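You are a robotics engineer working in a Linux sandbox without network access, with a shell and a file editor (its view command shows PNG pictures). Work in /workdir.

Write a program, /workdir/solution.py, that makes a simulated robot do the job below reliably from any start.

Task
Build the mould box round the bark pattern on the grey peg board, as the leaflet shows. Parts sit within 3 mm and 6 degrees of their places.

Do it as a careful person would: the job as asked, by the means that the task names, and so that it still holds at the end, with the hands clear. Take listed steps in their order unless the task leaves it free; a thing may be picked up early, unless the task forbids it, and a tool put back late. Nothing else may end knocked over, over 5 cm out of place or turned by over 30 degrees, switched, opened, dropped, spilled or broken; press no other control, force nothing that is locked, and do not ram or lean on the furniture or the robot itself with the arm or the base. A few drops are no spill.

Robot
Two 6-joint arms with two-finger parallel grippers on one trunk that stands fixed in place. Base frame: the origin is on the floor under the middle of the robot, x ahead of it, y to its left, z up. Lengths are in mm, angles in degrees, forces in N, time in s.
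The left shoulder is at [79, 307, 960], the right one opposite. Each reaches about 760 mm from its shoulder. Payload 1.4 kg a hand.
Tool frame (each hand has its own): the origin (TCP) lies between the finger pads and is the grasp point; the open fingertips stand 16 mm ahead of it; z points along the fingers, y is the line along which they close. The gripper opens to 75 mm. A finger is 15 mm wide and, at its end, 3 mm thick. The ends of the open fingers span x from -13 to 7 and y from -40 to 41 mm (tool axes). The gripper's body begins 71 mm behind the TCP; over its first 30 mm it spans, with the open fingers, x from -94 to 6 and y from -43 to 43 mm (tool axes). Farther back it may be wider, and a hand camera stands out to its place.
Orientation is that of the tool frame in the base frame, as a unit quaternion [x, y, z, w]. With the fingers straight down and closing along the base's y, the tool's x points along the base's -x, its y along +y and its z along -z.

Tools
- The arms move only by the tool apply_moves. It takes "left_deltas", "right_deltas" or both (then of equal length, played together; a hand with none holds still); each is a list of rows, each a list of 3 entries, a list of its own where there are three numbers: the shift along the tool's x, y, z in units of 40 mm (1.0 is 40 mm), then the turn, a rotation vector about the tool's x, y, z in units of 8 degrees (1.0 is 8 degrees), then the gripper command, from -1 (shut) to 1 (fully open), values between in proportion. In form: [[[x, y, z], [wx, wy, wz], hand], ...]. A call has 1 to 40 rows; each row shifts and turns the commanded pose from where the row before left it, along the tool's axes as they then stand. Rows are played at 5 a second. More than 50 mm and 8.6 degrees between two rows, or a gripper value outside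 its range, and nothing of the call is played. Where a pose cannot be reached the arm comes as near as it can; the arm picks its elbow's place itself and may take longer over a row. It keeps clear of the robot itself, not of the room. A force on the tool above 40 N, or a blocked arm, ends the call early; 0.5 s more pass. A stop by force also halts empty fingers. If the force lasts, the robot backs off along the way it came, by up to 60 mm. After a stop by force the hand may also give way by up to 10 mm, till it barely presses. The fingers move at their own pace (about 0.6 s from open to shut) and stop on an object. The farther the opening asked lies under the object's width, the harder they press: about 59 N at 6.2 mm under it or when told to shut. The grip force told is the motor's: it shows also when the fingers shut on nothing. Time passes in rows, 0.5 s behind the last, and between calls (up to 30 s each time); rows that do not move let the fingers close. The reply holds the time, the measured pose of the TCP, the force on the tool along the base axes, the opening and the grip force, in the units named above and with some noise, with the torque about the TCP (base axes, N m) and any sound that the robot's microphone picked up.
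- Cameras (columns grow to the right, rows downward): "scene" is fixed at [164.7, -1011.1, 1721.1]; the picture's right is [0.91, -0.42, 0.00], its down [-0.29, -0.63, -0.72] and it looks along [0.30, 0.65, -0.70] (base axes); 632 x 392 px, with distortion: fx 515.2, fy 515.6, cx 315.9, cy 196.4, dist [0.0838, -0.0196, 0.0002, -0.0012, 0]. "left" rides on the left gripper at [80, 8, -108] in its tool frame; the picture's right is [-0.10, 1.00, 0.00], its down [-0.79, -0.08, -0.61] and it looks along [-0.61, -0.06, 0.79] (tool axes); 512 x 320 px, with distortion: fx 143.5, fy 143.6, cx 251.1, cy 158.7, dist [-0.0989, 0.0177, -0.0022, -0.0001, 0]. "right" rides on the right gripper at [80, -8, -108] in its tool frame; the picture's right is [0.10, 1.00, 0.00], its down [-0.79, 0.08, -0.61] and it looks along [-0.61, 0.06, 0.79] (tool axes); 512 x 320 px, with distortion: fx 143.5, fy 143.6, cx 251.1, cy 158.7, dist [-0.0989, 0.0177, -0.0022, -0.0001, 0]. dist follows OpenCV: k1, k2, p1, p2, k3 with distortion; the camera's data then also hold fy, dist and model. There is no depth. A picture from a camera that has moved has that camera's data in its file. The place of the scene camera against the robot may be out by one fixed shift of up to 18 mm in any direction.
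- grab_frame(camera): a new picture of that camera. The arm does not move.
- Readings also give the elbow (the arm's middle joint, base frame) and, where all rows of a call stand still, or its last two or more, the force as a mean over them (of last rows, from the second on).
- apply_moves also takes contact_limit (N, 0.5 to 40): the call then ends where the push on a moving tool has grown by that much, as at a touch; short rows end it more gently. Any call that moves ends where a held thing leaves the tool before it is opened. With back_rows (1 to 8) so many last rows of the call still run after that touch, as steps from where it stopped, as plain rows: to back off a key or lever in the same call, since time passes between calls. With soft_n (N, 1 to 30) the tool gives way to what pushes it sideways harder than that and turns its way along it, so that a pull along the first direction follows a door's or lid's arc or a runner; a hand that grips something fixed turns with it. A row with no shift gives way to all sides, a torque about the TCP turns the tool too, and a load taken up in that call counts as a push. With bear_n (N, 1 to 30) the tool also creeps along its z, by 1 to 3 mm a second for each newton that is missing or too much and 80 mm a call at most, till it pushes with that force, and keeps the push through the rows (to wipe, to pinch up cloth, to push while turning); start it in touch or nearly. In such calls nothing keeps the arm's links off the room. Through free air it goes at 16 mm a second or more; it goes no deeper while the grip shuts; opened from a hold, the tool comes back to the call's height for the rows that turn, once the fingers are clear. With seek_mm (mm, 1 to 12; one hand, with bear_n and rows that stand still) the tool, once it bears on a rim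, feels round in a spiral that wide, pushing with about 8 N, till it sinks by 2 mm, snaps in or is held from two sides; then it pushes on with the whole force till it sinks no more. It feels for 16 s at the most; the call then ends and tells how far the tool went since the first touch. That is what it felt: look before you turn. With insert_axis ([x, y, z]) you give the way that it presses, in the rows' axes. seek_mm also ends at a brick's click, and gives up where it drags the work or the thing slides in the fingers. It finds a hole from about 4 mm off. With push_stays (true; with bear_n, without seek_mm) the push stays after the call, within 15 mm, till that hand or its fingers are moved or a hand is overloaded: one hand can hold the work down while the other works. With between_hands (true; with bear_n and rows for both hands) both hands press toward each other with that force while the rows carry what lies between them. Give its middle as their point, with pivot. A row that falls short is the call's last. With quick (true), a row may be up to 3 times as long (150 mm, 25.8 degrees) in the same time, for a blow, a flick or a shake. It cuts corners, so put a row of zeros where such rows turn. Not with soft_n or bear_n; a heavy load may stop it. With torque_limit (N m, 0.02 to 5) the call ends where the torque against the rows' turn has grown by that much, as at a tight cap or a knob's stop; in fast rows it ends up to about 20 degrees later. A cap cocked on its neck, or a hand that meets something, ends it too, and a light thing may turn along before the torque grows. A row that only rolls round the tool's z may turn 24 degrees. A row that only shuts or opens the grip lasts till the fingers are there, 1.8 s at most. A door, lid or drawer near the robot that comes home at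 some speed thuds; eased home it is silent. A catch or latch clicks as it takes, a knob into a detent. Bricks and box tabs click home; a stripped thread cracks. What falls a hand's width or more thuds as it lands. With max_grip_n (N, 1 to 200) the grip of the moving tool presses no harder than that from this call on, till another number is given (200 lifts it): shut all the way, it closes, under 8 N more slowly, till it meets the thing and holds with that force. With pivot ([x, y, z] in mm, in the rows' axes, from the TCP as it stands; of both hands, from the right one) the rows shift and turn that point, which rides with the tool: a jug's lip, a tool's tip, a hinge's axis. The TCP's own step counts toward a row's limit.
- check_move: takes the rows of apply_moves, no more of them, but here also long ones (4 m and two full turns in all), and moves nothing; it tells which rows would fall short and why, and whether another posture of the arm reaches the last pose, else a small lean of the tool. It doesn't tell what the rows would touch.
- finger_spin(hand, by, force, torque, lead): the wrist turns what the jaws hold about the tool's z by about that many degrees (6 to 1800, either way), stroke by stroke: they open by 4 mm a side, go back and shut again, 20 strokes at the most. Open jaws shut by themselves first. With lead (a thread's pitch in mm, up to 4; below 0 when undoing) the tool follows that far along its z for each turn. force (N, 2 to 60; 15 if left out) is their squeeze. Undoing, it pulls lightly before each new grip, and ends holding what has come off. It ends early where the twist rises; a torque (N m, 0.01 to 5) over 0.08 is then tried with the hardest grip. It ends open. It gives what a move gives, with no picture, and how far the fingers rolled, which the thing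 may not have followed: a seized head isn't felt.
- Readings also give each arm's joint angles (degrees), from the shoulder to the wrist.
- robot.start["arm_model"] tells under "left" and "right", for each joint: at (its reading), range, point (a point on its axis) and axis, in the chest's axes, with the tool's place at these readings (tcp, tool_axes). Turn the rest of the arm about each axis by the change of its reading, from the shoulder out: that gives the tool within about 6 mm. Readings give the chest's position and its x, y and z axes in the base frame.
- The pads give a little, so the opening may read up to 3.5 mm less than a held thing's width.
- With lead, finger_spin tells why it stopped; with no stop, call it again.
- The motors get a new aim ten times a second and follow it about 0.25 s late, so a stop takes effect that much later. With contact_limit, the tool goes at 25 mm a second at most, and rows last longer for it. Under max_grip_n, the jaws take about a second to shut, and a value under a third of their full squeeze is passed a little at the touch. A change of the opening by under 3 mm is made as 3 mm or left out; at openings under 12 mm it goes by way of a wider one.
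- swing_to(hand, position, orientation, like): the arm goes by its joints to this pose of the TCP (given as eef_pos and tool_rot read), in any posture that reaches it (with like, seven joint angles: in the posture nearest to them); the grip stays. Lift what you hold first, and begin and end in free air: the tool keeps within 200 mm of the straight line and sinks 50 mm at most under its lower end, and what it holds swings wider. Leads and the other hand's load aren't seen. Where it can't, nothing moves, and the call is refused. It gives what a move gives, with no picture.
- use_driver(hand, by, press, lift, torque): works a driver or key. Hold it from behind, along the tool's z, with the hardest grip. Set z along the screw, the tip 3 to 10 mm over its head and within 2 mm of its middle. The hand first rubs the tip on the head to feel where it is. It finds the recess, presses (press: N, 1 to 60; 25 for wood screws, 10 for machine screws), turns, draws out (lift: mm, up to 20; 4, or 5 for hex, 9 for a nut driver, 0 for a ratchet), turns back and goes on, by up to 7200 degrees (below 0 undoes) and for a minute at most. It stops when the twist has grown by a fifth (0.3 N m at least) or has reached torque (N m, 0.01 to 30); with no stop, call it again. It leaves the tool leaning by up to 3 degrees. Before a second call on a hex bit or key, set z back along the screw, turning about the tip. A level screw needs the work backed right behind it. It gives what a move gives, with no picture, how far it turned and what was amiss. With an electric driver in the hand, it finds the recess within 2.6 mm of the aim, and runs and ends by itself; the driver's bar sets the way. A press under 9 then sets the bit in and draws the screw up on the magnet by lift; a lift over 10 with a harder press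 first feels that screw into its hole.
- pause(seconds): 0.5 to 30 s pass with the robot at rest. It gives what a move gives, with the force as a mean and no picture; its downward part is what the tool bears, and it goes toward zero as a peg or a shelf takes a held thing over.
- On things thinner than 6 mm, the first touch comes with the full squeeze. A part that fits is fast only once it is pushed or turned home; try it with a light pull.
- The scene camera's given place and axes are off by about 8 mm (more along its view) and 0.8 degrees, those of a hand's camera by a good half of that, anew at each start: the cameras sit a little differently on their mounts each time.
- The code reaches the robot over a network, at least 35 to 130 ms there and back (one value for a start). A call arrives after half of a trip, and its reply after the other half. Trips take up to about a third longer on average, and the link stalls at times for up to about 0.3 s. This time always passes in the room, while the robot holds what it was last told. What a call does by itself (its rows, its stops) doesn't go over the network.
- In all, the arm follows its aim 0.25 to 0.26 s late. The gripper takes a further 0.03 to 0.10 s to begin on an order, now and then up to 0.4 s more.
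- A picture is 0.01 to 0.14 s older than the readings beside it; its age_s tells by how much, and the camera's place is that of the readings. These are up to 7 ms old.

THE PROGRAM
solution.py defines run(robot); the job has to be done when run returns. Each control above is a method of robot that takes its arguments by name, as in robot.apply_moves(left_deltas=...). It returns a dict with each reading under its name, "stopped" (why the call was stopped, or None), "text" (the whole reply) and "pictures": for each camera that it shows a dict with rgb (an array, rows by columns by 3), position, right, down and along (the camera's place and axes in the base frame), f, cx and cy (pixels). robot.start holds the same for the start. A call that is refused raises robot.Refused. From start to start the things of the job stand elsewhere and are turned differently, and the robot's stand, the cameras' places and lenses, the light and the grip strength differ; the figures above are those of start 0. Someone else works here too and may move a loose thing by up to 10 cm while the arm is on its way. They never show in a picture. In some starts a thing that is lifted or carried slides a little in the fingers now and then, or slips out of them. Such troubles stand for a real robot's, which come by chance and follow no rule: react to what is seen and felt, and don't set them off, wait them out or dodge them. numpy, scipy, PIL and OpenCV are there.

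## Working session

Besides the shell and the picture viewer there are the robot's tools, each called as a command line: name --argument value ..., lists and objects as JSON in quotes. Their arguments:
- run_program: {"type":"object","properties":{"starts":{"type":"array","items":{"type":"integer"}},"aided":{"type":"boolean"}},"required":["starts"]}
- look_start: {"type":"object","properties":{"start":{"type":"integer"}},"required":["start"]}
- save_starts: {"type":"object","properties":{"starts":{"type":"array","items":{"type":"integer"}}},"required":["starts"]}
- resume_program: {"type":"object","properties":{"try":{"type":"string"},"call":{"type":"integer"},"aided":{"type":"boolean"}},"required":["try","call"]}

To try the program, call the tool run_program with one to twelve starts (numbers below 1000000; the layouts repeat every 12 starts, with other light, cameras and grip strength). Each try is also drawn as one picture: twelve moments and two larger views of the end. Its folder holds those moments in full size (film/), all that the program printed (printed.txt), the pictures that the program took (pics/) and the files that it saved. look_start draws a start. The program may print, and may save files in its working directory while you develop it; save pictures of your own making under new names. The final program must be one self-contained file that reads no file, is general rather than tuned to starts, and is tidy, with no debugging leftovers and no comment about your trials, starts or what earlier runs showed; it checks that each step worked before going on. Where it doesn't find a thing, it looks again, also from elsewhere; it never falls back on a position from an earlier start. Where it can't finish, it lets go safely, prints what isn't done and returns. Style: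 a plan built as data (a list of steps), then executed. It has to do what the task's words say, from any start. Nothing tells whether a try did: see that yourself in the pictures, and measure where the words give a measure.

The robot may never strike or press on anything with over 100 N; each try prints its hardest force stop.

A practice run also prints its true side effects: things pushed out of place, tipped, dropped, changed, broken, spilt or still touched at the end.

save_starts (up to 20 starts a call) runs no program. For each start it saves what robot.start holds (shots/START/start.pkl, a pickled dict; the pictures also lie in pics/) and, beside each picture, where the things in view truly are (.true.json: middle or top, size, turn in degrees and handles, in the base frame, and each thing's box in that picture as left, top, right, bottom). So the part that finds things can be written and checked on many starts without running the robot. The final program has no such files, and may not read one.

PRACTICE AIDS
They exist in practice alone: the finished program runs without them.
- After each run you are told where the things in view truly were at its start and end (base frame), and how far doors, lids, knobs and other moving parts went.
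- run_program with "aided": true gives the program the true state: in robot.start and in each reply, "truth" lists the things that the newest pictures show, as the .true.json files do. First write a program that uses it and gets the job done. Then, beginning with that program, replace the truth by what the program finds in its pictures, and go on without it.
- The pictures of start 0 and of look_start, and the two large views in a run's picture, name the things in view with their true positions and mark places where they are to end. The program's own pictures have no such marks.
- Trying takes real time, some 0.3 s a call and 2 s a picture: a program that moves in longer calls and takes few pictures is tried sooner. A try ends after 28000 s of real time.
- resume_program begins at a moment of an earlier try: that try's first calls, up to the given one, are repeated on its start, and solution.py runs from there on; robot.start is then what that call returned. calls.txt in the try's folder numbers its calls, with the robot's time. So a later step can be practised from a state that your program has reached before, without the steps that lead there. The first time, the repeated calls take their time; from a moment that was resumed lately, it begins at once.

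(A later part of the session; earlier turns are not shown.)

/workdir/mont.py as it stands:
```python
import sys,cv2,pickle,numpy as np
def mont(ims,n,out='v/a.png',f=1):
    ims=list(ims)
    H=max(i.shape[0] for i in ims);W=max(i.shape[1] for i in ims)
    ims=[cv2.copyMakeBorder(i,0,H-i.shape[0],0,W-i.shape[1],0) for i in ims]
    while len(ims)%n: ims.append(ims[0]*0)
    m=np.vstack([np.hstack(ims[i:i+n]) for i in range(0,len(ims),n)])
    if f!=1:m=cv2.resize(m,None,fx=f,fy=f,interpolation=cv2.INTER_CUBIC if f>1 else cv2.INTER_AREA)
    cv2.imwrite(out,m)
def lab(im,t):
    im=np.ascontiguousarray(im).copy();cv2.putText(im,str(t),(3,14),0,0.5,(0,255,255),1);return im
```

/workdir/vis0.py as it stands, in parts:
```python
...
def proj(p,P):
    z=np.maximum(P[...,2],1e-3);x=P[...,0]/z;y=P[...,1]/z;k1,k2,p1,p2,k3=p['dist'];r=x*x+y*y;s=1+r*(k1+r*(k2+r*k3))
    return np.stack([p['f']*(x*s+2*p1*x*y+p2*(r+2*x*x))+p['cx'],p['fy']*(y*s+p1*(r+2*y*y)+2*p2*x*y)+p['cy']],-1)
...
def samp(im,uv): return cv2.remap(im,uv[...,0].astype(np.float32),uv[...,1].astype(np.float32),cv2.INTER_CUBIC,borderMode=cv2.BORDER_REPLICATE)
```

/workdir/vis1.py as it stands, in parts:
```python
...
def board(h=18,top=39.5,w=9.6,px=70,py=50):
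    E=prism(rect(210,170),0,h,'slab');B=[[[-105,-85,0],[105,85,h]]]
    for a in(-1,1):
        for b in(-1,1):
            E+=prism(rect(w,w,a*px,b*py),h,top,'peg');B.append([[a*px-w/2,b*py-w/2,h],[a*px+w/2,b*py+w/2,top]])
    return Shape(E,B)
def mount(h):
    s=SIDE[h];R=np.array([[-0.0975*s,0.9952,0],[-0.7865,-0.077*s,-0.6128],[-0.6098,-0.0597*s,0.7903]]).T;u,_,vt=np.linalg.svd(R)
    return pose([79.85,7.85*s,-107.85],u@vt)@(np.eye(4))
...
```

View /workdir/v/a.png

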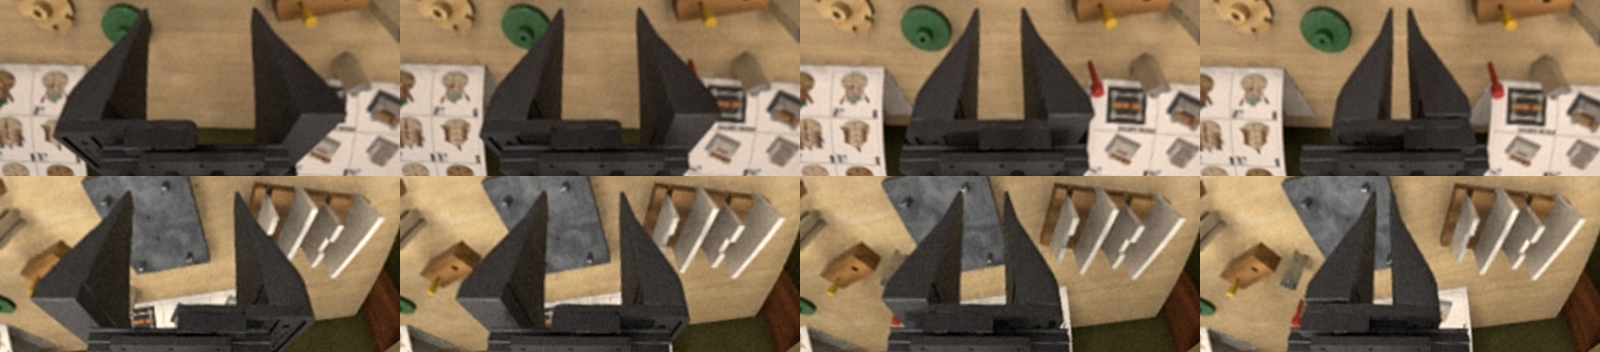

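```bash
cd /workdir; cat > t.py <<'E'
from vis1 import *
from mont import *
L=pickle.load(open('runs/008_start2/log.pkl','rb'))
phi=np.arange(28,72,0.25);t=np.arange(-1.3,1.3,0.005)
h='right';M=mount(h);E=[];W=[]
for l in L[:4]:
    D=np.stack(np.broadcast_arrays(-np.sin(np.radians(phi))[:,None],t[None],np.cos(np.radians(phi))[:,None]),-1)@M[:3,:3]
    im=samp(l['pic']['rgb'].astype(np.float32),proj(l['pic'],D));g=cv2.GaussianBlur(im[...,0],(0,0),1);w=l['read'][h+'_gripper_width'];W.append(w);e=[]
    for i in range(len(phi)):
        dark=g[i]<85;mid=np.searchsorted(t,0);row=[]
        for sg in(-1,1):
            k=mid
            while 3<k<len(t)-4 and not dark[k]:k+=sg
            k2=k
            while 3<k2<len(t)-4 and dark[k2]:k2+=sg
            for kk,s2 in((k,-sg),(k2,sg)):
                d=s2*np.gradient(g[i]);a=max(kk-5,1);j=min(a+np.argmax(d[a:kk+6]),len(t)-2)
                row.append(t[j]+0.005*0.5*(d[j-1]-d[j+1])/(d[j-1]-2*d[j]+d[j+1]-1e-9))
        e.append(row)
    E.append(e)
E=np.array(E);W=np.array(W)
for i in range(8,122,6):
    o=[]
    for a,sg,sl in((2,1,slice(0,3)),(3,1,slice(0,4)),(1,-1,slice(1 if phi[i]<39 else 0,4))):
        c=np.polyfit(W[sl]/2,sg*E[sl,i,a],1);rho=1/c[0]
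        o+=[M[0,3]-rho*np.sin(np.radians(phi[i])),M[2,3]+rho*np.cos(np.radians(phi[i])),c[1]*rho,np.std(np.polyval(c,W[sl]/2)-sg*E[sl,i,a])*rho]
    print(phi[i],np.array(o).round(1))
E
python3 t.py
```

```text
30.0 [ 195.  -307.3  -87.7  -13.4  192.7 -303.3  -92.1  -11.8 -882.5 1559.   861.     3.4]
31.5 [ 3.4 16.9  0.2  0.1  9.3  7.3  3.7  0.1  7.3 10.5  4.4  0.1]
33.0 [ -1.6  17.6   0.4   0.1   9.2   1.    4.9   0.   52.  -64.9  -3.1   2.8]
34.5 [ -5.2  15.8   0.3   0.1   8.9  -4.6   6.2   0.   50.  -64.5  -2.2   2.7]
36.0 [ -6.6  11.2  -0.    0.    8.3  -9.4   7.4   0.1  47.1 -62.8  -1.2   2.5]
37.5 [ -9.8   9.    0.3   0.    9.5 -16.2   8.9   0.   41.9 -58.4   0.9   2.1]
39.0 [-12.5   6.2   0.2   0.1   9.6 -21.1  10.9   0.1  16.3 -29.4  10.2   4.1]
40.5 [-15.2   3.4   0.4   0.1   8.8 -24.6  13.2   0.2   8.8 -24.7  12.8   0.2]
42.0 [-18.7   1.6   0.8   0.1   9.6 -29.8  14.6   0.1   8.5 -28.6  14.5   0.1]
43.5 [-20.5  -2.1   0.8   0.1  12.  -36.3  16.1   1.7   8.1 -32.2  16.3   0. ]
45.0 [-23.3  -4.7   1.    0.   10.3 -38.3  18.1   0.8  13.7 -41.7  15.7   0.8]
46.5 [-25.9  -7.5   1.3   0.    8.4 -40.   20.3   0.3   8.6 -40.3  19.3   0.1]
48.0 [-28.6 -10.2   1.5   0.1   9.7 -44.6  21.2   0.1   7.8 -43.   21.    0. ]
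49.5 [-31.1 -13.1   1.7   0.   21.  -57.6  18.7   4.7  11.9 -49.8  21.3   2.7]
51.0 [-33.3 -16.2   1.8   0.   11.1 -52.2  23.    0.1  10.3 -51.5  22.6   2. ]
52.5 [-36.  -19.    2.    0.   20.7 -62.5  20.9   4.2   9.1 -53.6  23.6   1.4]
54.0 [-37.9 -22.3   2.1   0.1  10.9 -57.8  24.2   0.4   8.  -55.7  23.9   1.1]
55.5 [-40.4 -25.2   2.2   0.1  14.7 -63.1  24.    4.2   7.2 -57.9  24.1   0.7]
57.0 [-42.7 -28.2   2.4   0.1  11.5 -63.5  24.4   2.6  -4.1 -53.3  34.5   5.8]
```

```bash
mkdir -p /workdir/src; cd /workdir; cat > src/a_geometry.py <<'E'
"""Builds the mould box of the leaflet on the peg board.

The hand cameras find the parts and fit edge models to them.  Every fit feeds one Kalman
filter that holds the poses of the parts and the errors of both arms, so the arms are
calibrated while they work.  Lengths are in mm and angles in degrees.
"""
from dataclasses import dataclass, field
from itertools import product

import cv2
import numpy as np
from scipy.spatial.transform import Rotation

# ---------------------------------------------------------------------------- poses

DEG = np.pi / 180
UP = np.array([0.0, 0.0, 1.0])
EYE = np.eye(4)


class Failure(Exception):
    """An action did not have the result it should have."""


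def rx(angle):
    c, s = np.cos(angle * DEG), np.sin(angle * DEG)
    return np.array([[1, 0, 0], [0, c, -s], [0, s, c]])


def ry(angle):
    c, s = np.cos(angle * DEG), np.sin(angle * DEG)
    return np.array([[c, 0, s], [0, 1, 0], [-s, 0, c]])


def rz(angle):
    c, s = np.cos(angle * DEG), np.sin(angle * DEG)
    return np.array([[c, -s, 0], [s, c, 0], [0, 0, 1]])


def pose(place=(0, 0, 0), turn=None):
    T = np.eye(4)
    T[:3, 3] = place
    if turn is not None:
        T[:3, :3] = turn
    return T


def inv(T):
    return pose(-T[:3, :3].T @ T[:3, 3], T[:3, :3].T)


def apply(T, points):
    return np.asarray(points, float) @ T[:3, :3].T + T[:3, 3]


def shifted(T, shift):
    """T moved along the axes of the frame it is given in."""
    return pose(T[:3, 3] + shift, T[:3, :3])


def raised(T, height):
    return shifted(T, height * UP)


def twist(v):
    """The pose for a shift v[:3] and a rotation vector v[3:]."""
    return pose(v[:3], cv2.Rodrigues(np.asarray(v[3:], float) * DEG)[0])


def untwist(T):
    return np.r_[T[:3, 3], Rotation.from_matrix(T[:3, :3]).as_rotvec() / DEG]


def adjoint(T):
    """Maps a small twist in T's own frame to the frame T is given in."""
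    A = np.zeros((6, 6))
    A[:3, :3] = A[3:, 3:] = T[:3, :3]
    A[:3, 3:] = np.cross(T[:3, 3], T[:3, :3].T).T * DEG
    return A


def between(A, B, part):
    return A @ twist(untwist(inv(A) @ B) * part)


def norm(v):
    return np.linalg.norm(v, axis=-1)


def unit(v):
    return v / (norm(v)[..., None] + 1e-12)


def wrapped(angle, period=360):
    return (angle + period / 2) % period - period / 2


def heading(v):
    return np.arctan2(v[..., 1], v[..., 0]) / DEG


def angle_between(a, b):
    return np.arccos(np.clip(unit(a) @ unit(b), -1, 1)) / DEG


def downward(yaw, pitch):
    """Tool axes for fingers that point down and lean by pitch toward the heading yaw."""
    return rz(yaw) @ ry(180 - pitch)


# ----------------------------------------------------------------------- kinematics

SIDE = {"right": -1, "left": 1}
UPPER_ARM, FOREARM, WRIST, SHOULDER_OUT, ELBOW_ZERO = 264.0, 252.24, 74.0, 20.0, 13.765
WRIST_TO_TCP = np.array([44.0, 0.0, 166.3])
JOINT_LOW = np.array([-140, -85, 14, -86, -84, -116])
JOINT_HIGH = np.array([140, 115, 170, 86, 84, 116])


def shoulder(hand):
    return np.array([60.0, 300.0 * SIDE[hand], 960.0])


def joint_frames(hand, q):
    """A point on each joint's axis, the axes, and the tool's pose."""
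    base, turret = shoulder(hand), rz(q[0])
    upper = base + SHOULDER_OUT * turret[:, 0]
    elbow = upper + UPPER_ARM * turret @ ry(q[1])[:, 2]
    fore = elbow + FOREARM * turret @ ry(q[1] + q[2] - ELBOW_ZERO)[:, 2]
    link = turret @ ry(q[1] + q[2] + q[3])
    wrist = fore + WRIST * link[:, 2]
    R = link @ rx(q[4]) @ rz(q[5])
    points = np.array([base, upper, elbow, fore, wrist, wrist])
    axes = np.array([UP, turret[:, 1], turret[:, 1], turret[:, 1], link[:, 0], R[:, 2]])
    return points, axes, pose(wrist + R @ WRIST_TO_TCP, R)


def forward(hand, q):
    return joint_frames(hand, q)[2]


def inverse(hand, T):
    """Joint angles for one or many tool poses, and the reach that is left over."""
    R = T[..., :3, :3]
    wrist = T[..., :3, 3] - R @ WRIST_TO_TCP - shoulder(hand)
    turret = heading(wrist)
    c, s = np.cos(turret * DEG)[..., None], np.sin(turret * DEG)[..., None]
    out, across = c * R[..., 0, :] + s * R[..., 1, :], c * R[..., 1, :] - s * R[..., 0, :]
    link = np.arctan2(out[..., 2], R[..., 2, 2]) % (2 * np.pi)
    r = norm(wrist[..., :2]) - SHOULDER_OUT - WRIST * np.sin(link)
    z = wrist[..., 2] - WRIST * np.cos(link)
    span = np.hypot(r, z)
    bend = np.arccos(np.clip((span ** 2 - UPPER_ARM ** 2 - FOREARM ** 2) / (2 * UPPER_ARM * FOREARM), -1, 1))
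    upper = np.arctan2(r, z) - np.arctan2(FOREARM * np.sin(bend), UPPER_ARM + FOREARM * np.cos(bend))
    elbow = bend + ELBOW_ZERO * DEG
    q = np.stack([turret * DEG, upper, elbow, link - upper - elbow, np.arcsin(np.clip(-across[..., 2], -1, 1)),
                  np.arctan2(across[..., 0], across[..., 1])], -1) / DEG
    return q, UPPER_ARM + FOREARM - span


def reach_margin(hand, T):
    """How far poses lie inside the arm's range, in mm of reach or degrees of a joint."""
    q, spare = inverse(hand, T)
    room = np.minimum(q - JOINT_LOW, JOINT_HIGH - q)
    return np.minimum(spare, np.delete(room, 2, -1).min(-1))


def gravity_torques(points, axes, tool):
    R = tool[:3, :3]
    masses = np.array([1.3, 1.0, 0.45, 0.45, 0.35, 0.55])
    places = np.array([(points[1] + points[2]) / 2, (points[2] + points[3]) / 2, points[3], points[4],
                       points[4] + 30 * R[:, 2], points[4] + R @ [8, 0, 85]])
    carried = np.array([2, 3, 3, 4, 5, 6])[None] > np.arange(6)[:, None]
    levers = ((places[None] - points[:, None]) * (carried * masses)[..., None]).sum(1)
    return (np.cross(levers, -9.81e-3 * UP) * axes).sum(1)


def camera_mount(hand):
    s = SIDE[hand]
    u, _, vt = np.linalg.svd(np.array([[-0.0975 * s, 0.9952, 0], [-0.7865, -0.077 * s, -0.6128],
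                                       [-0.6098, -0.0597 * s, 0.7903]]).T)
    return pose([79.85, 7.85 * s, -107.85], u @ vt)


E
cat > src/b_shapes.py <<'E'
# --------------------------------------------------------------------------- shapes

CONVEX, CONCAVE, SMOOTH, DRAWN = range(4)


def rect(length, width, x=0.0, y=0.0):
    return np.array([[-1, -1], [1, -1], [1, 1], [-1, 1]]) * [length / 2, width / 2] + [x, y]


def circle(diameter, x=0.0, y=0.0, corners=16):
    a = np.arange(corners) * 2 * np.pi / corners
    return np.c_[np.cos(a), np.sin(a)] * diameter / 2 / np.sqrt(np.sinc(2 / corners)) + [x, y]


def prism(outline, z0, z1, trust=(1, 1, 1), smooth=False, frame=EYE):
    """Edges (start, end, two face normals, kind, trust); trust is for top, sides and foot."""
    P = np.array(outline, float)
    Q = np.roll(P, -1, 0)
    normals = unit(np.c_[(Q - P)[:, 1], (P - Q)[:, 0], np.zeros(len(P))])
    edges = []
    for i, n in enumerate(normals):
        kind = SMOOTH if smooth else CONCAVE if np.cross(normals[i - 1], n)[2] < 0 else CONVEX
        edges += [(np.r_[P[i], z1], np.r_[Q[i], z1], UP, n, CONVEX, trust[0]),
                  (np.r_[P[i], z0], np.r_[P[i], z1], normals[i - 1], n, kind, trust[1]),
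                  (np.r_[P[i], z0], np.r_[Q[i], z0], -UP, n, CONVEX, trust[2])]
    R = frame[:3, :3]
    return [(apply(frame, a), apply(frame, b), R @ m, R @ n, k, t) for a, b, m, n, k, t in edges if t]


def drawn(outline, z, trust=1.0):
    """The edges of a mark on a face that looks up."""
    P = np.c_[outline, np.full(len(outline), z)]
    return [(a, b, UP, np.cross(unit(b - a), UP), DRAWN, trust) for a, b in zip(P, np.roll(P, -1, 0))]


def box(length, width, z0, z1, x=0.0, y=0.0):
    return [[x - length / 2, y - width / 2, z0], [x + length / 2, y + width / 2, z1]]


class Shape:
    """Edges for the fit, and boxes that stand for the body."""

    def __init__(self, edges, boxes):
        self.start, self.end, self.face, self.other, self.kind, self.trust = map(np.array, zip(*edges))
        self.boxes = np.array(boxes, float)
        self.low, self.high = self.boxes[:, 0].min(0), self.boxes[:, 1].max(0)
        self.middle = (self.low + self.high) / 2
        self.corners = np.array(list(product(*zip(self.low, self.high))))
        self.skin = np.concatenate([box_points(b, 9) for b in self.boxes])


def box_points(limits, step):
    """Points on the faces of a box."""
    lines = [np.linspace(a, b, int(np.ceil((b - a) / step)) + 1) for a, b in zip(*limits)]
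    P = np.stack(np.meshgrid(*lines), -1).reshape(-1, 3)
    return P[(np.isclose(P, limits[0]) | np.isclose(P, limits[1])).any(1)]


SLAB, PEG_TOP = 18.0, 44.0
PEGS = [(-70, -50), (70, -50), (70, 50), (-70, 50)]
GROOVE, GROOVE_BOTTOM, NOTCH, NOTCH_DEPTH = 10.5, 7.5, 25.0, 10.0
SPRUE_HOLE, VENT_HOLE = -22.0, 24.0
SPRUE_NECK, VENT_NECK = 48.0, 48.0


def board_shape():
    edges, boxes = prism(rect(210, 170), 0, SLAB), [box(210, 170, 0, SLAB)]
    for x, y in PEGS:
        edges += prism(rect(9.6, 9.6, x, y), SLAB, 39.5, (0.4, 0.6, 0.3))
        boxes.append(box(10, 10, SLAB, 40, x, y))
    return Shape(edges, boxes)


def post_outline(g=GROOVE / 2, b=GROOVE_BOTTOM):
    """The grooves open toward +x and +y."""
    return [(-13, -15), (15, -15), (15, -g), (b, -g), (b, g), (15, g), (15, 15), (g, 15), (g, b), (-g, b),
            (-g, 15), (-15, 15), (-15, -13)]


def post_shape(g=GROOVE / 2, b=GROOVE_BOTTOM):
    boxes = [[[-15, -15, 0], [b, b, 66]], [[b - 1, -15, 0], [15, -g, 66]], [[-15, b - 1, 0], [-g, 15, 66]],
             [[g, g, 0], [15, 15, 66]]]
    return Shape(prism(post_outline(g, b), 0, 66, (1, 0.6, 0.4)), boxes)


def long_wall_shape():
    return Shape(prism(rect(122, 9), 0, 62, (1, 1, 0.5)), [box(122, 9, 0, 62)])


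def notched_wall_shape(n=NOTCH / 2, z=62 - NOTCH_DEPTH):
    outline = [(-41, 0), (41, 0), (41, 62), (n, 62), (n, z), (-n, z), (-n, 62), (-41, 62)]
    boxes = [box(82, 9, 0, z), [[-41, -4.5, z - 1], [-n, 4.5, 62]], [[n, -4.5, z - 1], [41, 4.5, 62]]]
    return Shape(prism(outline, -4.5, 4.5, frame=pose(turn=rx(90))), boxes)


def bridge_shape(sprue=SPRUE_HOLE, vent=VENT_HOLE, wide=13.0, narrow=7.5):
    edges = prism(rect(164, 24), 0, 20, (1, 1, 0.6))
    edges += drawn(circle(wide, sprue), 20, 1.5) + drawn(circle(narrow, vent), 20, 1.5)
    return Shape(edges, [box(164, 24, 0, 20)])


def pin_shape(head, shaft, neck, taper):
    edges = prism(circle(head), neck, 68, smooth=True) + prism(circle(shaft), taper, neck, (0, 1, 0), smooth=True)
    return Shape(edges, [box(head * 0.85, head * 0.85, neck, 68), box(shaft * 0.85, shaft * 0.85, 0, neck + 1)])


def block_shape():
    return Shape(prism(rect(120, 50), 0, 36, (1, 1, 0.5)), [box(120, 50, 0, 36)])


def plain_shape(length, width, height):
    return Shape(prism(rect(length, width), 0, height, (1, 1, 0.6)), [box(length, width, 0, height)])


SHAPES = {"board": board_shape(), "pattern": plain_shape(76, 52, 18), "post": post_shape(),
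          "long wall": long_wall_shape(), "notched wall": notched_wall_shape(), "bridge": bridge_shape(),
          "sprue pin": pin_shape(22, 11.5, SPRUE_NECK, 14), "vent pin": pin_shape(14, 6, VENT_NECK, 6),
          "pin block": block_shape(), "rack": plain_shape(194, 110, 20)}

# A finger's outline as its camera sees it: tool x, distance outward from the pad, tool z.
FINGER_INNER = np.array([[-3.8, 0.3, 16.3], [-12, 0.2, 7.7], [-17.4, 0.4, 2.1], [-22.7, 0.8, -3.4],
                         [-30.8, 1.5, -11.5], [-38.2, 2.0, -20.3], [-42.6, 2.2, -26.5]])
FINGER_OUTER = np.array([[7, 2.6, 15.5], [7, 3.7, 7.2], [7, 4.9, -0.3], [7, 7.4, -10.7], [7, 9.0, -17.3],
                         [7, 12.9, -26], [7, 16.2, -34], [7, 21.1, -45.3], [7, 23, -53.3], [7, 24.2, -60]])


def finger_outlines(opening):
    return [[(line + [0, opening / 2, 0]) * [1, side, 1] for line in (FINGER_INNER, FINGER_OUTER)]
            for side in (-1, 1)]


def fingers_shape(opening):
    """The outline of both fingers, in the tool's frame."""
    toward, edges = unit(np.array([1.0, 0, -1])), []
    for side, (inner, outer) in zip((-1, 1), finger_outlines(opening)):
        for line, out in ((inner, -side), (outer[:-1], side)):
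            edges += [(a, b, toward, np.array([0, out, 0]), DRAWN, 1) for a, b in zip(line, line[1:])]
        edges.append((inner[0], outer[0], toward, UP, DRAWN, 1))
    return Shape(edges, [box(1, 1, 900, 901)])


E
cat > src/c_vision.py <<'E'
# --------------------------------------------------------------------------- vision


def sample(image, uv):
    uv = uv.astype(np.float32)
    return cv2.remap(image, uv[..., 0], uv[..., 1], cv2.INTER_CUBIC, borderMode=cv2.BORDER_REPLICATE)


def blur(image, sigma):
    return cv2.GaussianBlur(image, (0, 0), sigma)


class View:
    """One picture of a hand's camera, with its colours measured against the table's."""

    def __init__(self, picture, arm):
        self.lens = {key: picture[key] for key in ("f", "fy", "cx", "cy", "dist")}
        self.rgb = np.asarray(picture["rgb"], np.float32)
        self.arm, self.joints, self.lag, self.opening = arm, arm.joints, arm.lag, arm.opening
        self.camera, self.free, self.colour, self.tensors = None, None, None, {}

    def project(self, points):
        lens = self.lens
        k1, k2, p1, p2, k3 = lens["dist"]
        depth = np.maximum(points[..., 2], 1.0)
        x, y = np.clip(points[..., 0] / depth, -6, 6), np.clip(points[..., 1] / depth, -6, 6)
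        r = x * x + y * y
        scale = 1 + r * (k1 + r * (k2 + r * k3))
        return np.stack([lens["f"] * (x * scale + 2 * p1 * x * y + p2 * (r + 2 * x * x)) + lens["cx"],
                         lens["fy"] * (y * scale + p1 * (r + 2 * y * y) + 2 * p2 * x * y) + lens["cy"]], -1)

    def shows(self, points, mask=None):
        """Pixels of points in the camera's frame, and which of them the hand leaves free."""
        uv = self.project(points)
        mask = self.free if mask is None else mask
        pixel = np.clip(np.rint(uv), 0, [mask.shape[1] - 1, mask.shape[0] - 1]).astype(int)
        return uv, mask[pixel[..., 1], pixel[..., 0]] & (points[..., 2] > 15)

    def mask_hand(self, mount):
        """Marks the pixels that the hand covers, and those of its near finger faces alone."""
        to_camera, half = inv(mount), self.opening / 2
        masks = np.zeros((2,) + self.rgb.shape[:2], np.uint8)
        body = [[7, -half - 24, -58], [7, half + 24, -58], [-10, half + 24, -150], [-10, -half - 24, -150]]
        for side, (inner, outer) in zip((-1, 1), finger_outlines(self.opening)):
            rim = [[7, side * half, -60], [7, side * half, 16]]
            for mask, outlines in zip(masks, ([np.r_[inner[::-1], outer], np.r_[rim, outer]], [np.r_[rim, outer]])):
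                for outline in outlines + [np.array(body)]:
                    dense = np.concatenate([np.linspace(a, b, 4) for a, b in zip(outline, np.roll(outline, -1, 0))])
                    cv2.fillPoly(mask, [np.rint(self.project(apply(to_camera, dense))).astype(np.int32)], 1)
        masks[:, :1] = masks[:, -1:] = masks[:, :, :1] = masks[:, :, -1:] = 1
        self.free, self.free_between = (cv2.dilate(m, np.ones((5, 5), np.uint8)) == 0 for m in masks)

    def balance(self, wood):
        """Channels: lightness, blueness and redness; the table reads about (1, 0, 0)."""
        r, g, b = np.moveaxis(self.rgb / np.float32(wood), -1, 0)
        self.colour = np.dstack([(r + g + b) / 3, b - r, 1.5 * (r + 0.4 * b - 1.4 * g)])

    def edge_map(self, scale):
        """The colour gradient's structure tensor at a scale in pixels."""
        if scale not in self.tensors:
            smooth = blur(self.colour, scale)
            gain = np.hypot(scale, 1.0) * 2.5 / 8
            gx, gy = cv2.Sobel(smooth, -1, 1, 0) * gain, cv2.Sobel(smooth, -1, 0, 1) * gain
            self.tensors[scale] = np.dstack([(gx * gx).sum(-1), (gx * gy).sum(-1), (gy * gy).sum(-1)])
        return self.tensors[scale]


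def hidden(eye, points, boxes, grow):
    """Which points lie behind one of the boxes, seen from the eye."""
    rays = points - eye
    rays = np.where(abs(rays) < 1e-9, 1e-9, rays)
    a, b = (boxes[:, None, 0] - grow - eye) / rays, (boxes[:, None, 1] + grow - eye) / rays
    enter, leave = np.minimum(a, b).max(-1), np.maximum(a, b).min(-1)
    return ((enter < leave) & (enter < 1) & (leave > 0)).any(0)


@dataclass
class EdgePoints:
    edge: np.ndarray
    place: np.ndarray
    uv: np.ndarray
    normal: np.ndarray
    trust: np.ndarray

    def __len__(self):
        return len(self.edge)


def edge_points(view, shape, T, blockers=(), mask=None):
    """Points about 2 px apart on the edges that the view shows of a shape at T (camera frame)."""
    eye = inv(T)[:3, 3]
    toward = unit(eye - (shape.start + shape.end) / 2)
    front, also = (toward * shape.face).sum(1) > 0, (toward * shape.other).sum(1) > 0
    edges = np.nonzero(np.choose(shape.kind, [front | also, front & also, front ^ also, front]))[0]
    span = shape.end[edges] - shape.start[edges]
    middle = apply(T, shape.start[edges] + span / 2)
    pixels = np.clip(norm(view.project(middle + 0.01 * span @ T[:3, :3].T) - view.project(middle)) * 100, 0.01, 300)
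    margin = np.where((shape.kind[edges] == DRAWN) | (norm(span) < 5), 0, 1.0)
    counts = np.rint(np.maximum(pixels - 2 * margin, 0) / 2 + 0.2).astype(int)
    owner = np.repeat(np.arange(len(edges)), counts)
    rank = np.arange(len(owner)) - np.repeat(np.cumsum(counts) - counts, counts)
    part = (margin[owner] + (rank + 0.5) / counts[owner] * (pixels - 2 * margin)[owner]) / pixels[owner]
    places = shape.start[edges][owner] + part[:, None] * span[owner]
    uv, seen = view.shows(apply(T, places), mask)
    seen &= ~hidden(eye, places, shape.boxes, -0.3)
    for to_camera, boxes in blockers:
        relative = inv(to_camera) @ T
        seen &= ~hidden(apply(relative, eye), apply(relative, places), boxes, 0.2)
    edge, places, uv = edges[owner][seen], places[seen], uv[seen]
    along = unit(view.project(apply(T, places + 0.1 * unit(span[owner][seen]))) - uv)
    return EdgePoints(edge, places, uv, np.c_[along[:, 1], -along[:, 0]], shape.trust[edge])


def pixel_jacobian(view, T, places):
    """How the pixels of places move with a twist of the shape in its own frame."""
    uv = view.project(apply(T, places))
    return np.stack([(view.project(apply(T @ twist(e * 1e-3), places)) - uv) * 1e3 for e in np.eye(6)], -1)


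def edge_scores(view, points, shifts, scale):
    """How well the points lie on edges of the picture, for each set of pixel shifts."""
    uv = (points.uv + shifts).astype(np.float32)
    xx, xy, yy = np.moveaxis(cv2.remap(view.edge_map(scale), uv[..., 0], uv[..., 1], cv2.INTER_LINEAR), -1, 0)
    nx, ny = points.normal.T
    across = np.maximum(xx * nx * nx + 2 * xy * nx * ny + yy * ny * ny, 0)
    strength = np.sqrt(across)
    return (strength / (strength + 0.12) * (across / (xx + yy + 1e-5)) ** 2) @ points.trust / points.trust.sum()


def search_pose(view, shape, T, spread, blockers, mask):
    """Tries poses drawn from the spread (a covariance) and narrows in on the best."""
    rng = np.random.default_rng(0)
    root, total = np.linalg.cholesky(spread + 1e-9 * np.eye(6)), np.zeros(6)
    for width in (1.5, 0.7, 0.35, 0.17, 0.08):
        points = edge_points(view, shape, T, blockers, mask)
        if len(points) < 8:
            break
        J = pixel_jacobian(view, T, points.place) @ root
        blurred = width * np.median(norm(np.einsum("ni,nij->nj", points.normal, J)))
        if blurred < 0.5:
            break
        draws = np.r_[np.zeros((1, 6)), rng.normal(size=(1200, 6)) * width]
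        scale = 0.7 if blurred < 3 else 1.4 if blurred < 7 else 2.8
        scores = edge_scores(view, points, np.einsum("nij,kj->kni", J, draws), scale)
        best = draws[np.argmax(scores - 0.002 * norm(total + draws) ** 2)]
        T, total = T @ twist(root @ best), total + best
    return T


def edge_offsets(view, points, reach):
    """For each point, the offsets along its normal of the three strongest colour edges."""
    steps = np.arange(-reach - 1, reach + 1.01, 0.5)
    line = points.uv[:, None] + steps[None, :, None] * points.normal[:, None]
    along = points.normal[:, None, ::-1] * [1, -1]
    profile = sum(sample(view.colour, line + k * along) for k in (-0.8, 0, 0.8)) / 3
    slope = norm(profile[:, 2:] - profile[:, :-2])
    inner = slope[:, 1:-1]
    peaks = np.where((inner >= slope[:, :-2]) & (inner > slope[:, 2:]), inner, 0)
    order, rows = np.argsort(-peaks, 1)[:, :3], np.arange(len(points))[:, None]
    a, b, c = slope[rows, order], slope[rows, order + 1], slope[rows, order + 2]
    offsets = steps[order + 2] + 0.5 * np.clip(0.5 * (a - c) / np.minimum(a - 2 * b + c, -1e-9), -1, 1)
    strength = peaks[rows, order]
    return offsets, np.where(strength > np.maximum(0.4 * strength[:, :1], 0.02), strength, 0)


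@dataclass
class Fit:
    """A shape's pose in a camera's frame, with the edges' evidence as a quadratic about it."""
    pose: np.ndarray
    information: np.ndarray
    gradient: np.ndarray
    support: float
    score: float
    points: EdgePoints
    weights: np.ndarray
    errors: np.ndarray


def fit_pose(view, shape, expected, spread, blockers=(), mask=None):
    """Fits a shape to the view's edges near its expected pose; None if too little shows."""
    T = search_pose(view, shape, expected, spread, blockers, mask)
    prior = np.linalg.inv(2 * spread + 1e-8 * np.eye(6))
    for reach in (2.5, 1.5, 1.5):
        points = edge_points(view, shape, T, blockers, mask)
        if len(points) < 8:
            return None
        offsets, strength = edge_offsets(view, points, reach)
        J = np.einsum("ni,nij->nj", points.normal, pixel_jacobian(view, T, points.place))
        variance = 0.3 ** 2 + 0.25 ** 2 * np.bincount(points.edge)[points.edge] / 2
        away, step, rows = untwist(inv(expected) @ T), np.zeros(6), np.arange(len(points))
        for limit in (reach, 0.8 * reach, 1.1):
            misses = np.where(strength > 0, (J @ step)[:, None] - offsets, 9)
            nearest = abs(misses).argmin(1)
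            errors, found = misses[rows, nearest], strength[rows, nearest]
            weights = np.maximum(1 - (errors / limit) ** 2, 0) ** 2 * found ** 2 / (found ** 2 + 0.05 ** 2)
            scaled = J * (weights * points.trust / variance)[:, None]
            change = -np.linalg.solve(scaled.T @ J + prior, scaled.T @ errors + prior @ (away + step))
            step, errors = step + change, errors + J @ change
        score = edge_scores(view, points, (J @ step)[None, :, None] * points.normal, 0.7)[0]
        T = T @ twist(step)
    return Fit(T, scaled.T @ J, scaled.T @ errors, weights @ points.trust / points.trust.sum(), score,
               points, weights, errors)


E
cat > src/d_world.py <<'E'
# ---------------------------------------------------------------------- world model

TABLE_HEIGHT = 740.0
# An arm's true joint angles differ from the readings by: a fixed offset, sag under gravity,
# backlash against the motion, backlash with gravity, and a rest that changes with the posture.
ERROR_MEAN = np.array([[0, 0, 0, 0, 0, 0], [0, 0.04, 0.12, 0.25, 0.25, 0], [-0.15, -0.03, 0, 0, 0, 0],
                       [0, 0, 0, 0.12, 0.1, 0.2], [0, 0, 0, 0, 0, 0]])
ERROR_SPREAD = np.array([[0.8, 1.2, 1.2, 1.6, 1.6, 1.4], [0, 0.05, 0.08, 0.25, 0.4, 0],
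                         [0.04, 0.03, 0.02, 0.02, 0.04, 0.03], [0, 0, 0, 0.08, 0.08, 0.12],
                         [0.05, 0.05, 0.07, 0.1, 0.1, 0.12]])
JITTER = np.array([0.04, 0.02, 0.03, 0.04, 0.04, 0.04])
MOUNT_SPREAD = [5, 5, 6, 0.45, 0.45, 0.45]
FIT_FLOOR = np.diag(np.square([0.15, 0.15, 0.15, 0.05, 0.05, 0.05]))


@dataclass(eq=False)
class Thing:
    """A part or fixture; its pose is kept against its parent: a thing, an arm, or None for the table."""
    kind: str
    slot: slice
    local: np.ndarray = None
    parent: object = None
    lost: bool = False
    misses: int = 0

    @property
    def shape(self):
        return SHAPES[self.kind]


class World:
    """A Kalman filter over the table's height, the arms' errors and the things' poses."""

    def __init__(self):
        self.state, self.cover = np.zeros(0), np.zeros((0, 0))
        self.table_slot = self.allot([0], [4])
        self.arm_slot = {hand: self.allot(ERROR_MEAN.ravel(), ERROR_SPREAD.ravel()) for hand in SIDE}
        self.mount_slot = {hand: self.allot(np.zeros(6), MOUNT_SPREAD) for hand in SIDE}
        self.last_joints = {hand: np.zeros(6) for hand in SIDE}
        self.things = []

    def allot(self, mean, spread):
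        size = len(self.state)
        self.state = np.r_[self.state, mean]
        self.cover = np.pad(self.cover, (0, len(mean)))
        self.cover[size:, size:] = np.diag(np.square(spread))
        return slice(size, len(self.state))

    def add(self, kind, T, spread, parent=None):
        thing = Thing(kind, self.allot(np.zeros(6), np.zeros(6)))
        self.things.append(thing)
        self.put(thing, T, spread, parent)
        return thing

    def put(self, thing, T, spread, parent=None):
        """Starts a thing afresh at T; spread is six deviations in its own frame, or a covariance."""
        thing.parent, thing.local = parent, inv(self.locate(parent)[0]) @ T
        thing.lost, thing.misses = False, 0
        self.state[thing.slot] = self.cover[thing.slot] = self.cover[:, thing.slot] = 0
        self.loosen(thing, spread)

    def loosen(self, thing, spread):
        spread = np.asarray(spread, float)
        self.cover[thing.slot, thing.slot] += spread if spread.ndim == 2 else np.diag(spread ** 2)

    def of_kind(self, *kinds):
        return [thing for thing in self.things if thing.kind in kinds]

    @property
    def table(self):
        return TABLE_HEIGHT + self.state[self.table_slot][0]

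    def mount(self, hand):
        return camera_mount(hand) @ twist(self.state[self.mount_slot[hand]])

    def joint_errors(self, hand, joints, lag):
        """True joint angles less the readings, and the factors of the error terms in them."""
        torque = gravity_torques(*joint_frames(hand, joints))
        factors = np.array([np.ones(6), torque, np.tanh(lag / 0.15), np.tanh(torque / 0.05), np.ones(6)])
        return (factors * self.state[self.arm_slot[hand]].reshape(5, 6)).sum(0), factors

    def locate_tool(self, hand, joints, lag):
        errors, factors = self.joint_errors(hand, joints, lag)
        points, axes, T = joint_frames(hand, joints + errors)
        screws = np.c_[np.cross(points, axes) * DEG, axes].T
        J = np.zeros((6, len(self.state)))
        J[:, self.arm_slot[hand]] = np.tile(screws, 5) * factors.ravel()
        return T, J

    def locate(self, item):
        """The pose of the table, a thing, a hand or a view's camera, and its Jacobian by the state."""
        if item is None:
            J = np.zeros((6, len(self.state)))
            J[2, self.table_slot] = 1
            return pose(self.table * UP), J
        if isinstance(item, Thing):
            T, J = self.locate(item.parent)
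            T = T @ item.local @ twist(self.state[item.slot])
            J[:, item.slot] += adjoint(T)
        elif isinstance(item, View):
            hand = item.arm.hand
            T, J = self.locate_tool(hand, item.joints, item.lag)
            T = T @ self.mount(hand)
            J[:, self.mount_slot[hand]] += adjoint(T)
        else:
            T, J = self.locate_tool(item.hand, item.joints, item.lag)
        return T, J

    def pose(self, item):
        return self.locate(item)[0]

    def relative(self, item, frame):
        """The item's pose in the frame, and the Jacobian of its twist in its own axes."""
        (A, JA), (B, JB) = self.locate(item), self.locate(frame)
        return inv(B) @ A, adjoint(inv(A)) @ (JA - JB)

    def spread(self, item, frame):
        J = self.relative(item, frame)[1]
        return J @ self.cover @ J.T

    def begin(self, view):
        """Lets the posture's share of the arm's error change before a new picture is used."""
        hand = view.arm.hand
        rest = slice(self.arm_slot[hand].stop - 6, self.arm_slot[hand].stop)
        kept = np.exp(-norm(view.joints - self.last_joints[hand]) / 60)
        kept = np.minimum(kept, np.sqrt(1 - (JITTER / ERROR_SPREAD[4]) ** 2))
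        self.last_joints[hand] = view.joints
        self.state[rest] *= kept
        self.cover[rest] *= kept[:, None]
        self.cover[:, rest] *= kept
        self.cover[rest, rest] += np.diag((1 - kept ** 2) * ERROR_SPREAD[4] ** 2)

    def blockers(self, view, but=None):
        to_camera = inv(self.pose(view))
        return [(to_camera @ self.pose(thing), thing.shape.boxes) for thing in self.things
                if thing is not but and not thing.lost]

    def absorb(self, item, view, fit, gate=30.0):
        """Updates the state with a fit of the item, unless the fit is too surprising."""
        soften = np.linalg.inv(np.eye(6) + fit.information @ FIT_FLOOR)
        information = soften @ fit.information
        values, vectors = np.linalg.eigh((information + information.T) / 2)
        roots, rows = np.sqrt(values[values > 1e-5]), vectors[:, values > 1e-5].T
        before = self.state.copy()
        for _ in range(3):
            T, J = self.relative(item, view)
            residual = roots * (rows @ untwist(inv(fit.pose) @ T)) + rows @ soften @ fit.gradient / roots
            H = roots[:, None] * (rows @ J)
            innovation = H @ (self.state - before) - residual
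            weight = np.linalg.inv(H @ self.cover @ H.T + np.eye(len(roots)))
            gain = self.cover @ H.T @ weight
            self.state = before + gain @ innovation
        self.surprise = innovation @ weight @ innovation
        if self.surprise > gate:
            self.state = before
            return False
        self.cover -= gain @ H @ self.cover
        self.cover = (self.cover + self.cover.T) / 2
        for thing in self.things:
            thing.local = thing.local @ twist(self.state[thing.slot])
            self.state[thing.slot] = 0
        return True


E
cat > dev.py <<'E'
import sys,glob,pickle,time,json
exec(''.join(open(f).read() for f in sorted(glob.glob('/workdir/src/*.py'))))
from mont import mont,lab
np.set_printoptions(precision=2,suppress=True,linewidth=170)
KIND={'peg board':'board','corner post':'post','long mould wall':'long wall','notched mould wall':'notched wall','bark pattern':'pattern','wooden bridge':'bridge','sprue pin':'sprue pin','vent pin':'vent pin','pin block':'pin block','wall rack':'rack'}
def canon(h,j):
    m=-SIDE[h];return np.array([m*j[0],j[1],j[3],j[4],m*(j[5]-90),m*j[6]])
class FakeArm:
    def __init__(s,h):s.hand=h
    def set(s,r,cmd=None):
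        h=s.hand;s.joints=0.5*canon(h,r[h+'_joint angles'])+0.5*inverse(h,pose(r[h+'_eef_pos'],Rotation.from_quat(r[h+'_tool_rot']).as_matrix()))[0]
        s.lag=np.zeros(6) if cmd is None else inverse(h,pose(*cmd))[0]-s.joints;s.opening=r[h+'_gripper_width'];return s
def truth_pose(t): return pose([t['centre'][0],t['centre'][1],t['foot_top_z'][0]],rz(t['yaw']))
def crop(view,fits,size=450,pad=14,gam=0.8):
    uv=np.concatenate([f.points.uv for f in fits]);c=(uv.min(0)+uv.max(0))/2;w=(uv.max(0)-uv.min(0)).max()+pad;k=size/w
    M=np.array([[k,0,size/2-k*c[0]],[0,k,size/2-k*c[1]]]);im=cv2.warpAffine(view.rgb[...,::-1],M,(size,size),flags=cv2.INTER_CUBIC)
    im=np.ascontiguousarray((255*np.clip(im/max(np.percentile(im,99.5),1),0,1)**gam).astype(np.uint8))
    for f in fits:
        for u,w in zip(f.points.uv,f.weights): cv2.circle(im,tuple(int(round(a)) for a in M@[*u,1]),1 if k>3 else 0,(0,255,0) if w>0.3 else (255,0,255),-1)
    return im
E
cat > t.py <<'E'
from dev import *
res=[];ims=[]
for s in range(24):
  d=pickle.load(open(f'shots/{s}/start.pkl','rb'))
  for h in SIDE:
    a=FakeArm(h).set(d);w=World();v=View(d['pictures'][h],a);v.balance(np.percentile(v.rgb[:200].reshape(-1,3),80,0));v.free=np.ones(v.rgb.shape[:2],bool)
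    T,J=w.relative(a,v);f=fit_pose(v,fingers_shape(a.opening),T,J@w.cover@J.T)
    w.absorb(a,v,f,1e9);res.append(np.r_[f.support,f.score,w.mount(h)[:3,3]-camera_mount(h)[:3,3],w.state[w.mount_slot[h]][3:],f.errors[f.weights>0.3].std()])
    if s<4:
        v.mask_hand(w.mount(h));v.rgb[...,0]+=40*~v.free;ims.append(lab(crop(v,[f],420),'%.2f'%f.support))
res=np.array(res);print(np.sort(res[:,0]));g=res[res[:,0]>0.6];print(len(g),g.mean(0),g.std(0))
mont(ims,4)
E
python3 t.py
```

```text
[0.7  0.73 0.74 0.77 0.78 0.79 0.79 0.79 0.79 0.79 0.79 0.8  0.8  0.8  0.81 0.81 0.82 0.82 0.82 0.83 0.83 0.83 0.83 0.83 0.83 0.84 0.84 0.84 0.84 0.84 0.84 0.84 0.85
 0.85 0.85 0.85 0.86 0.86 0.86 0.86 0.86 0.86 0.86 0.87 0.87 0.87 0.88 0.88]
48 [ 0.82  0.74 -0.62  0.33 -0.17  0.25  0.21  0.07  0.22] [0.04 0.04 3.83 2.57 4.78 0.23 0.2  0.33 0.03]
```

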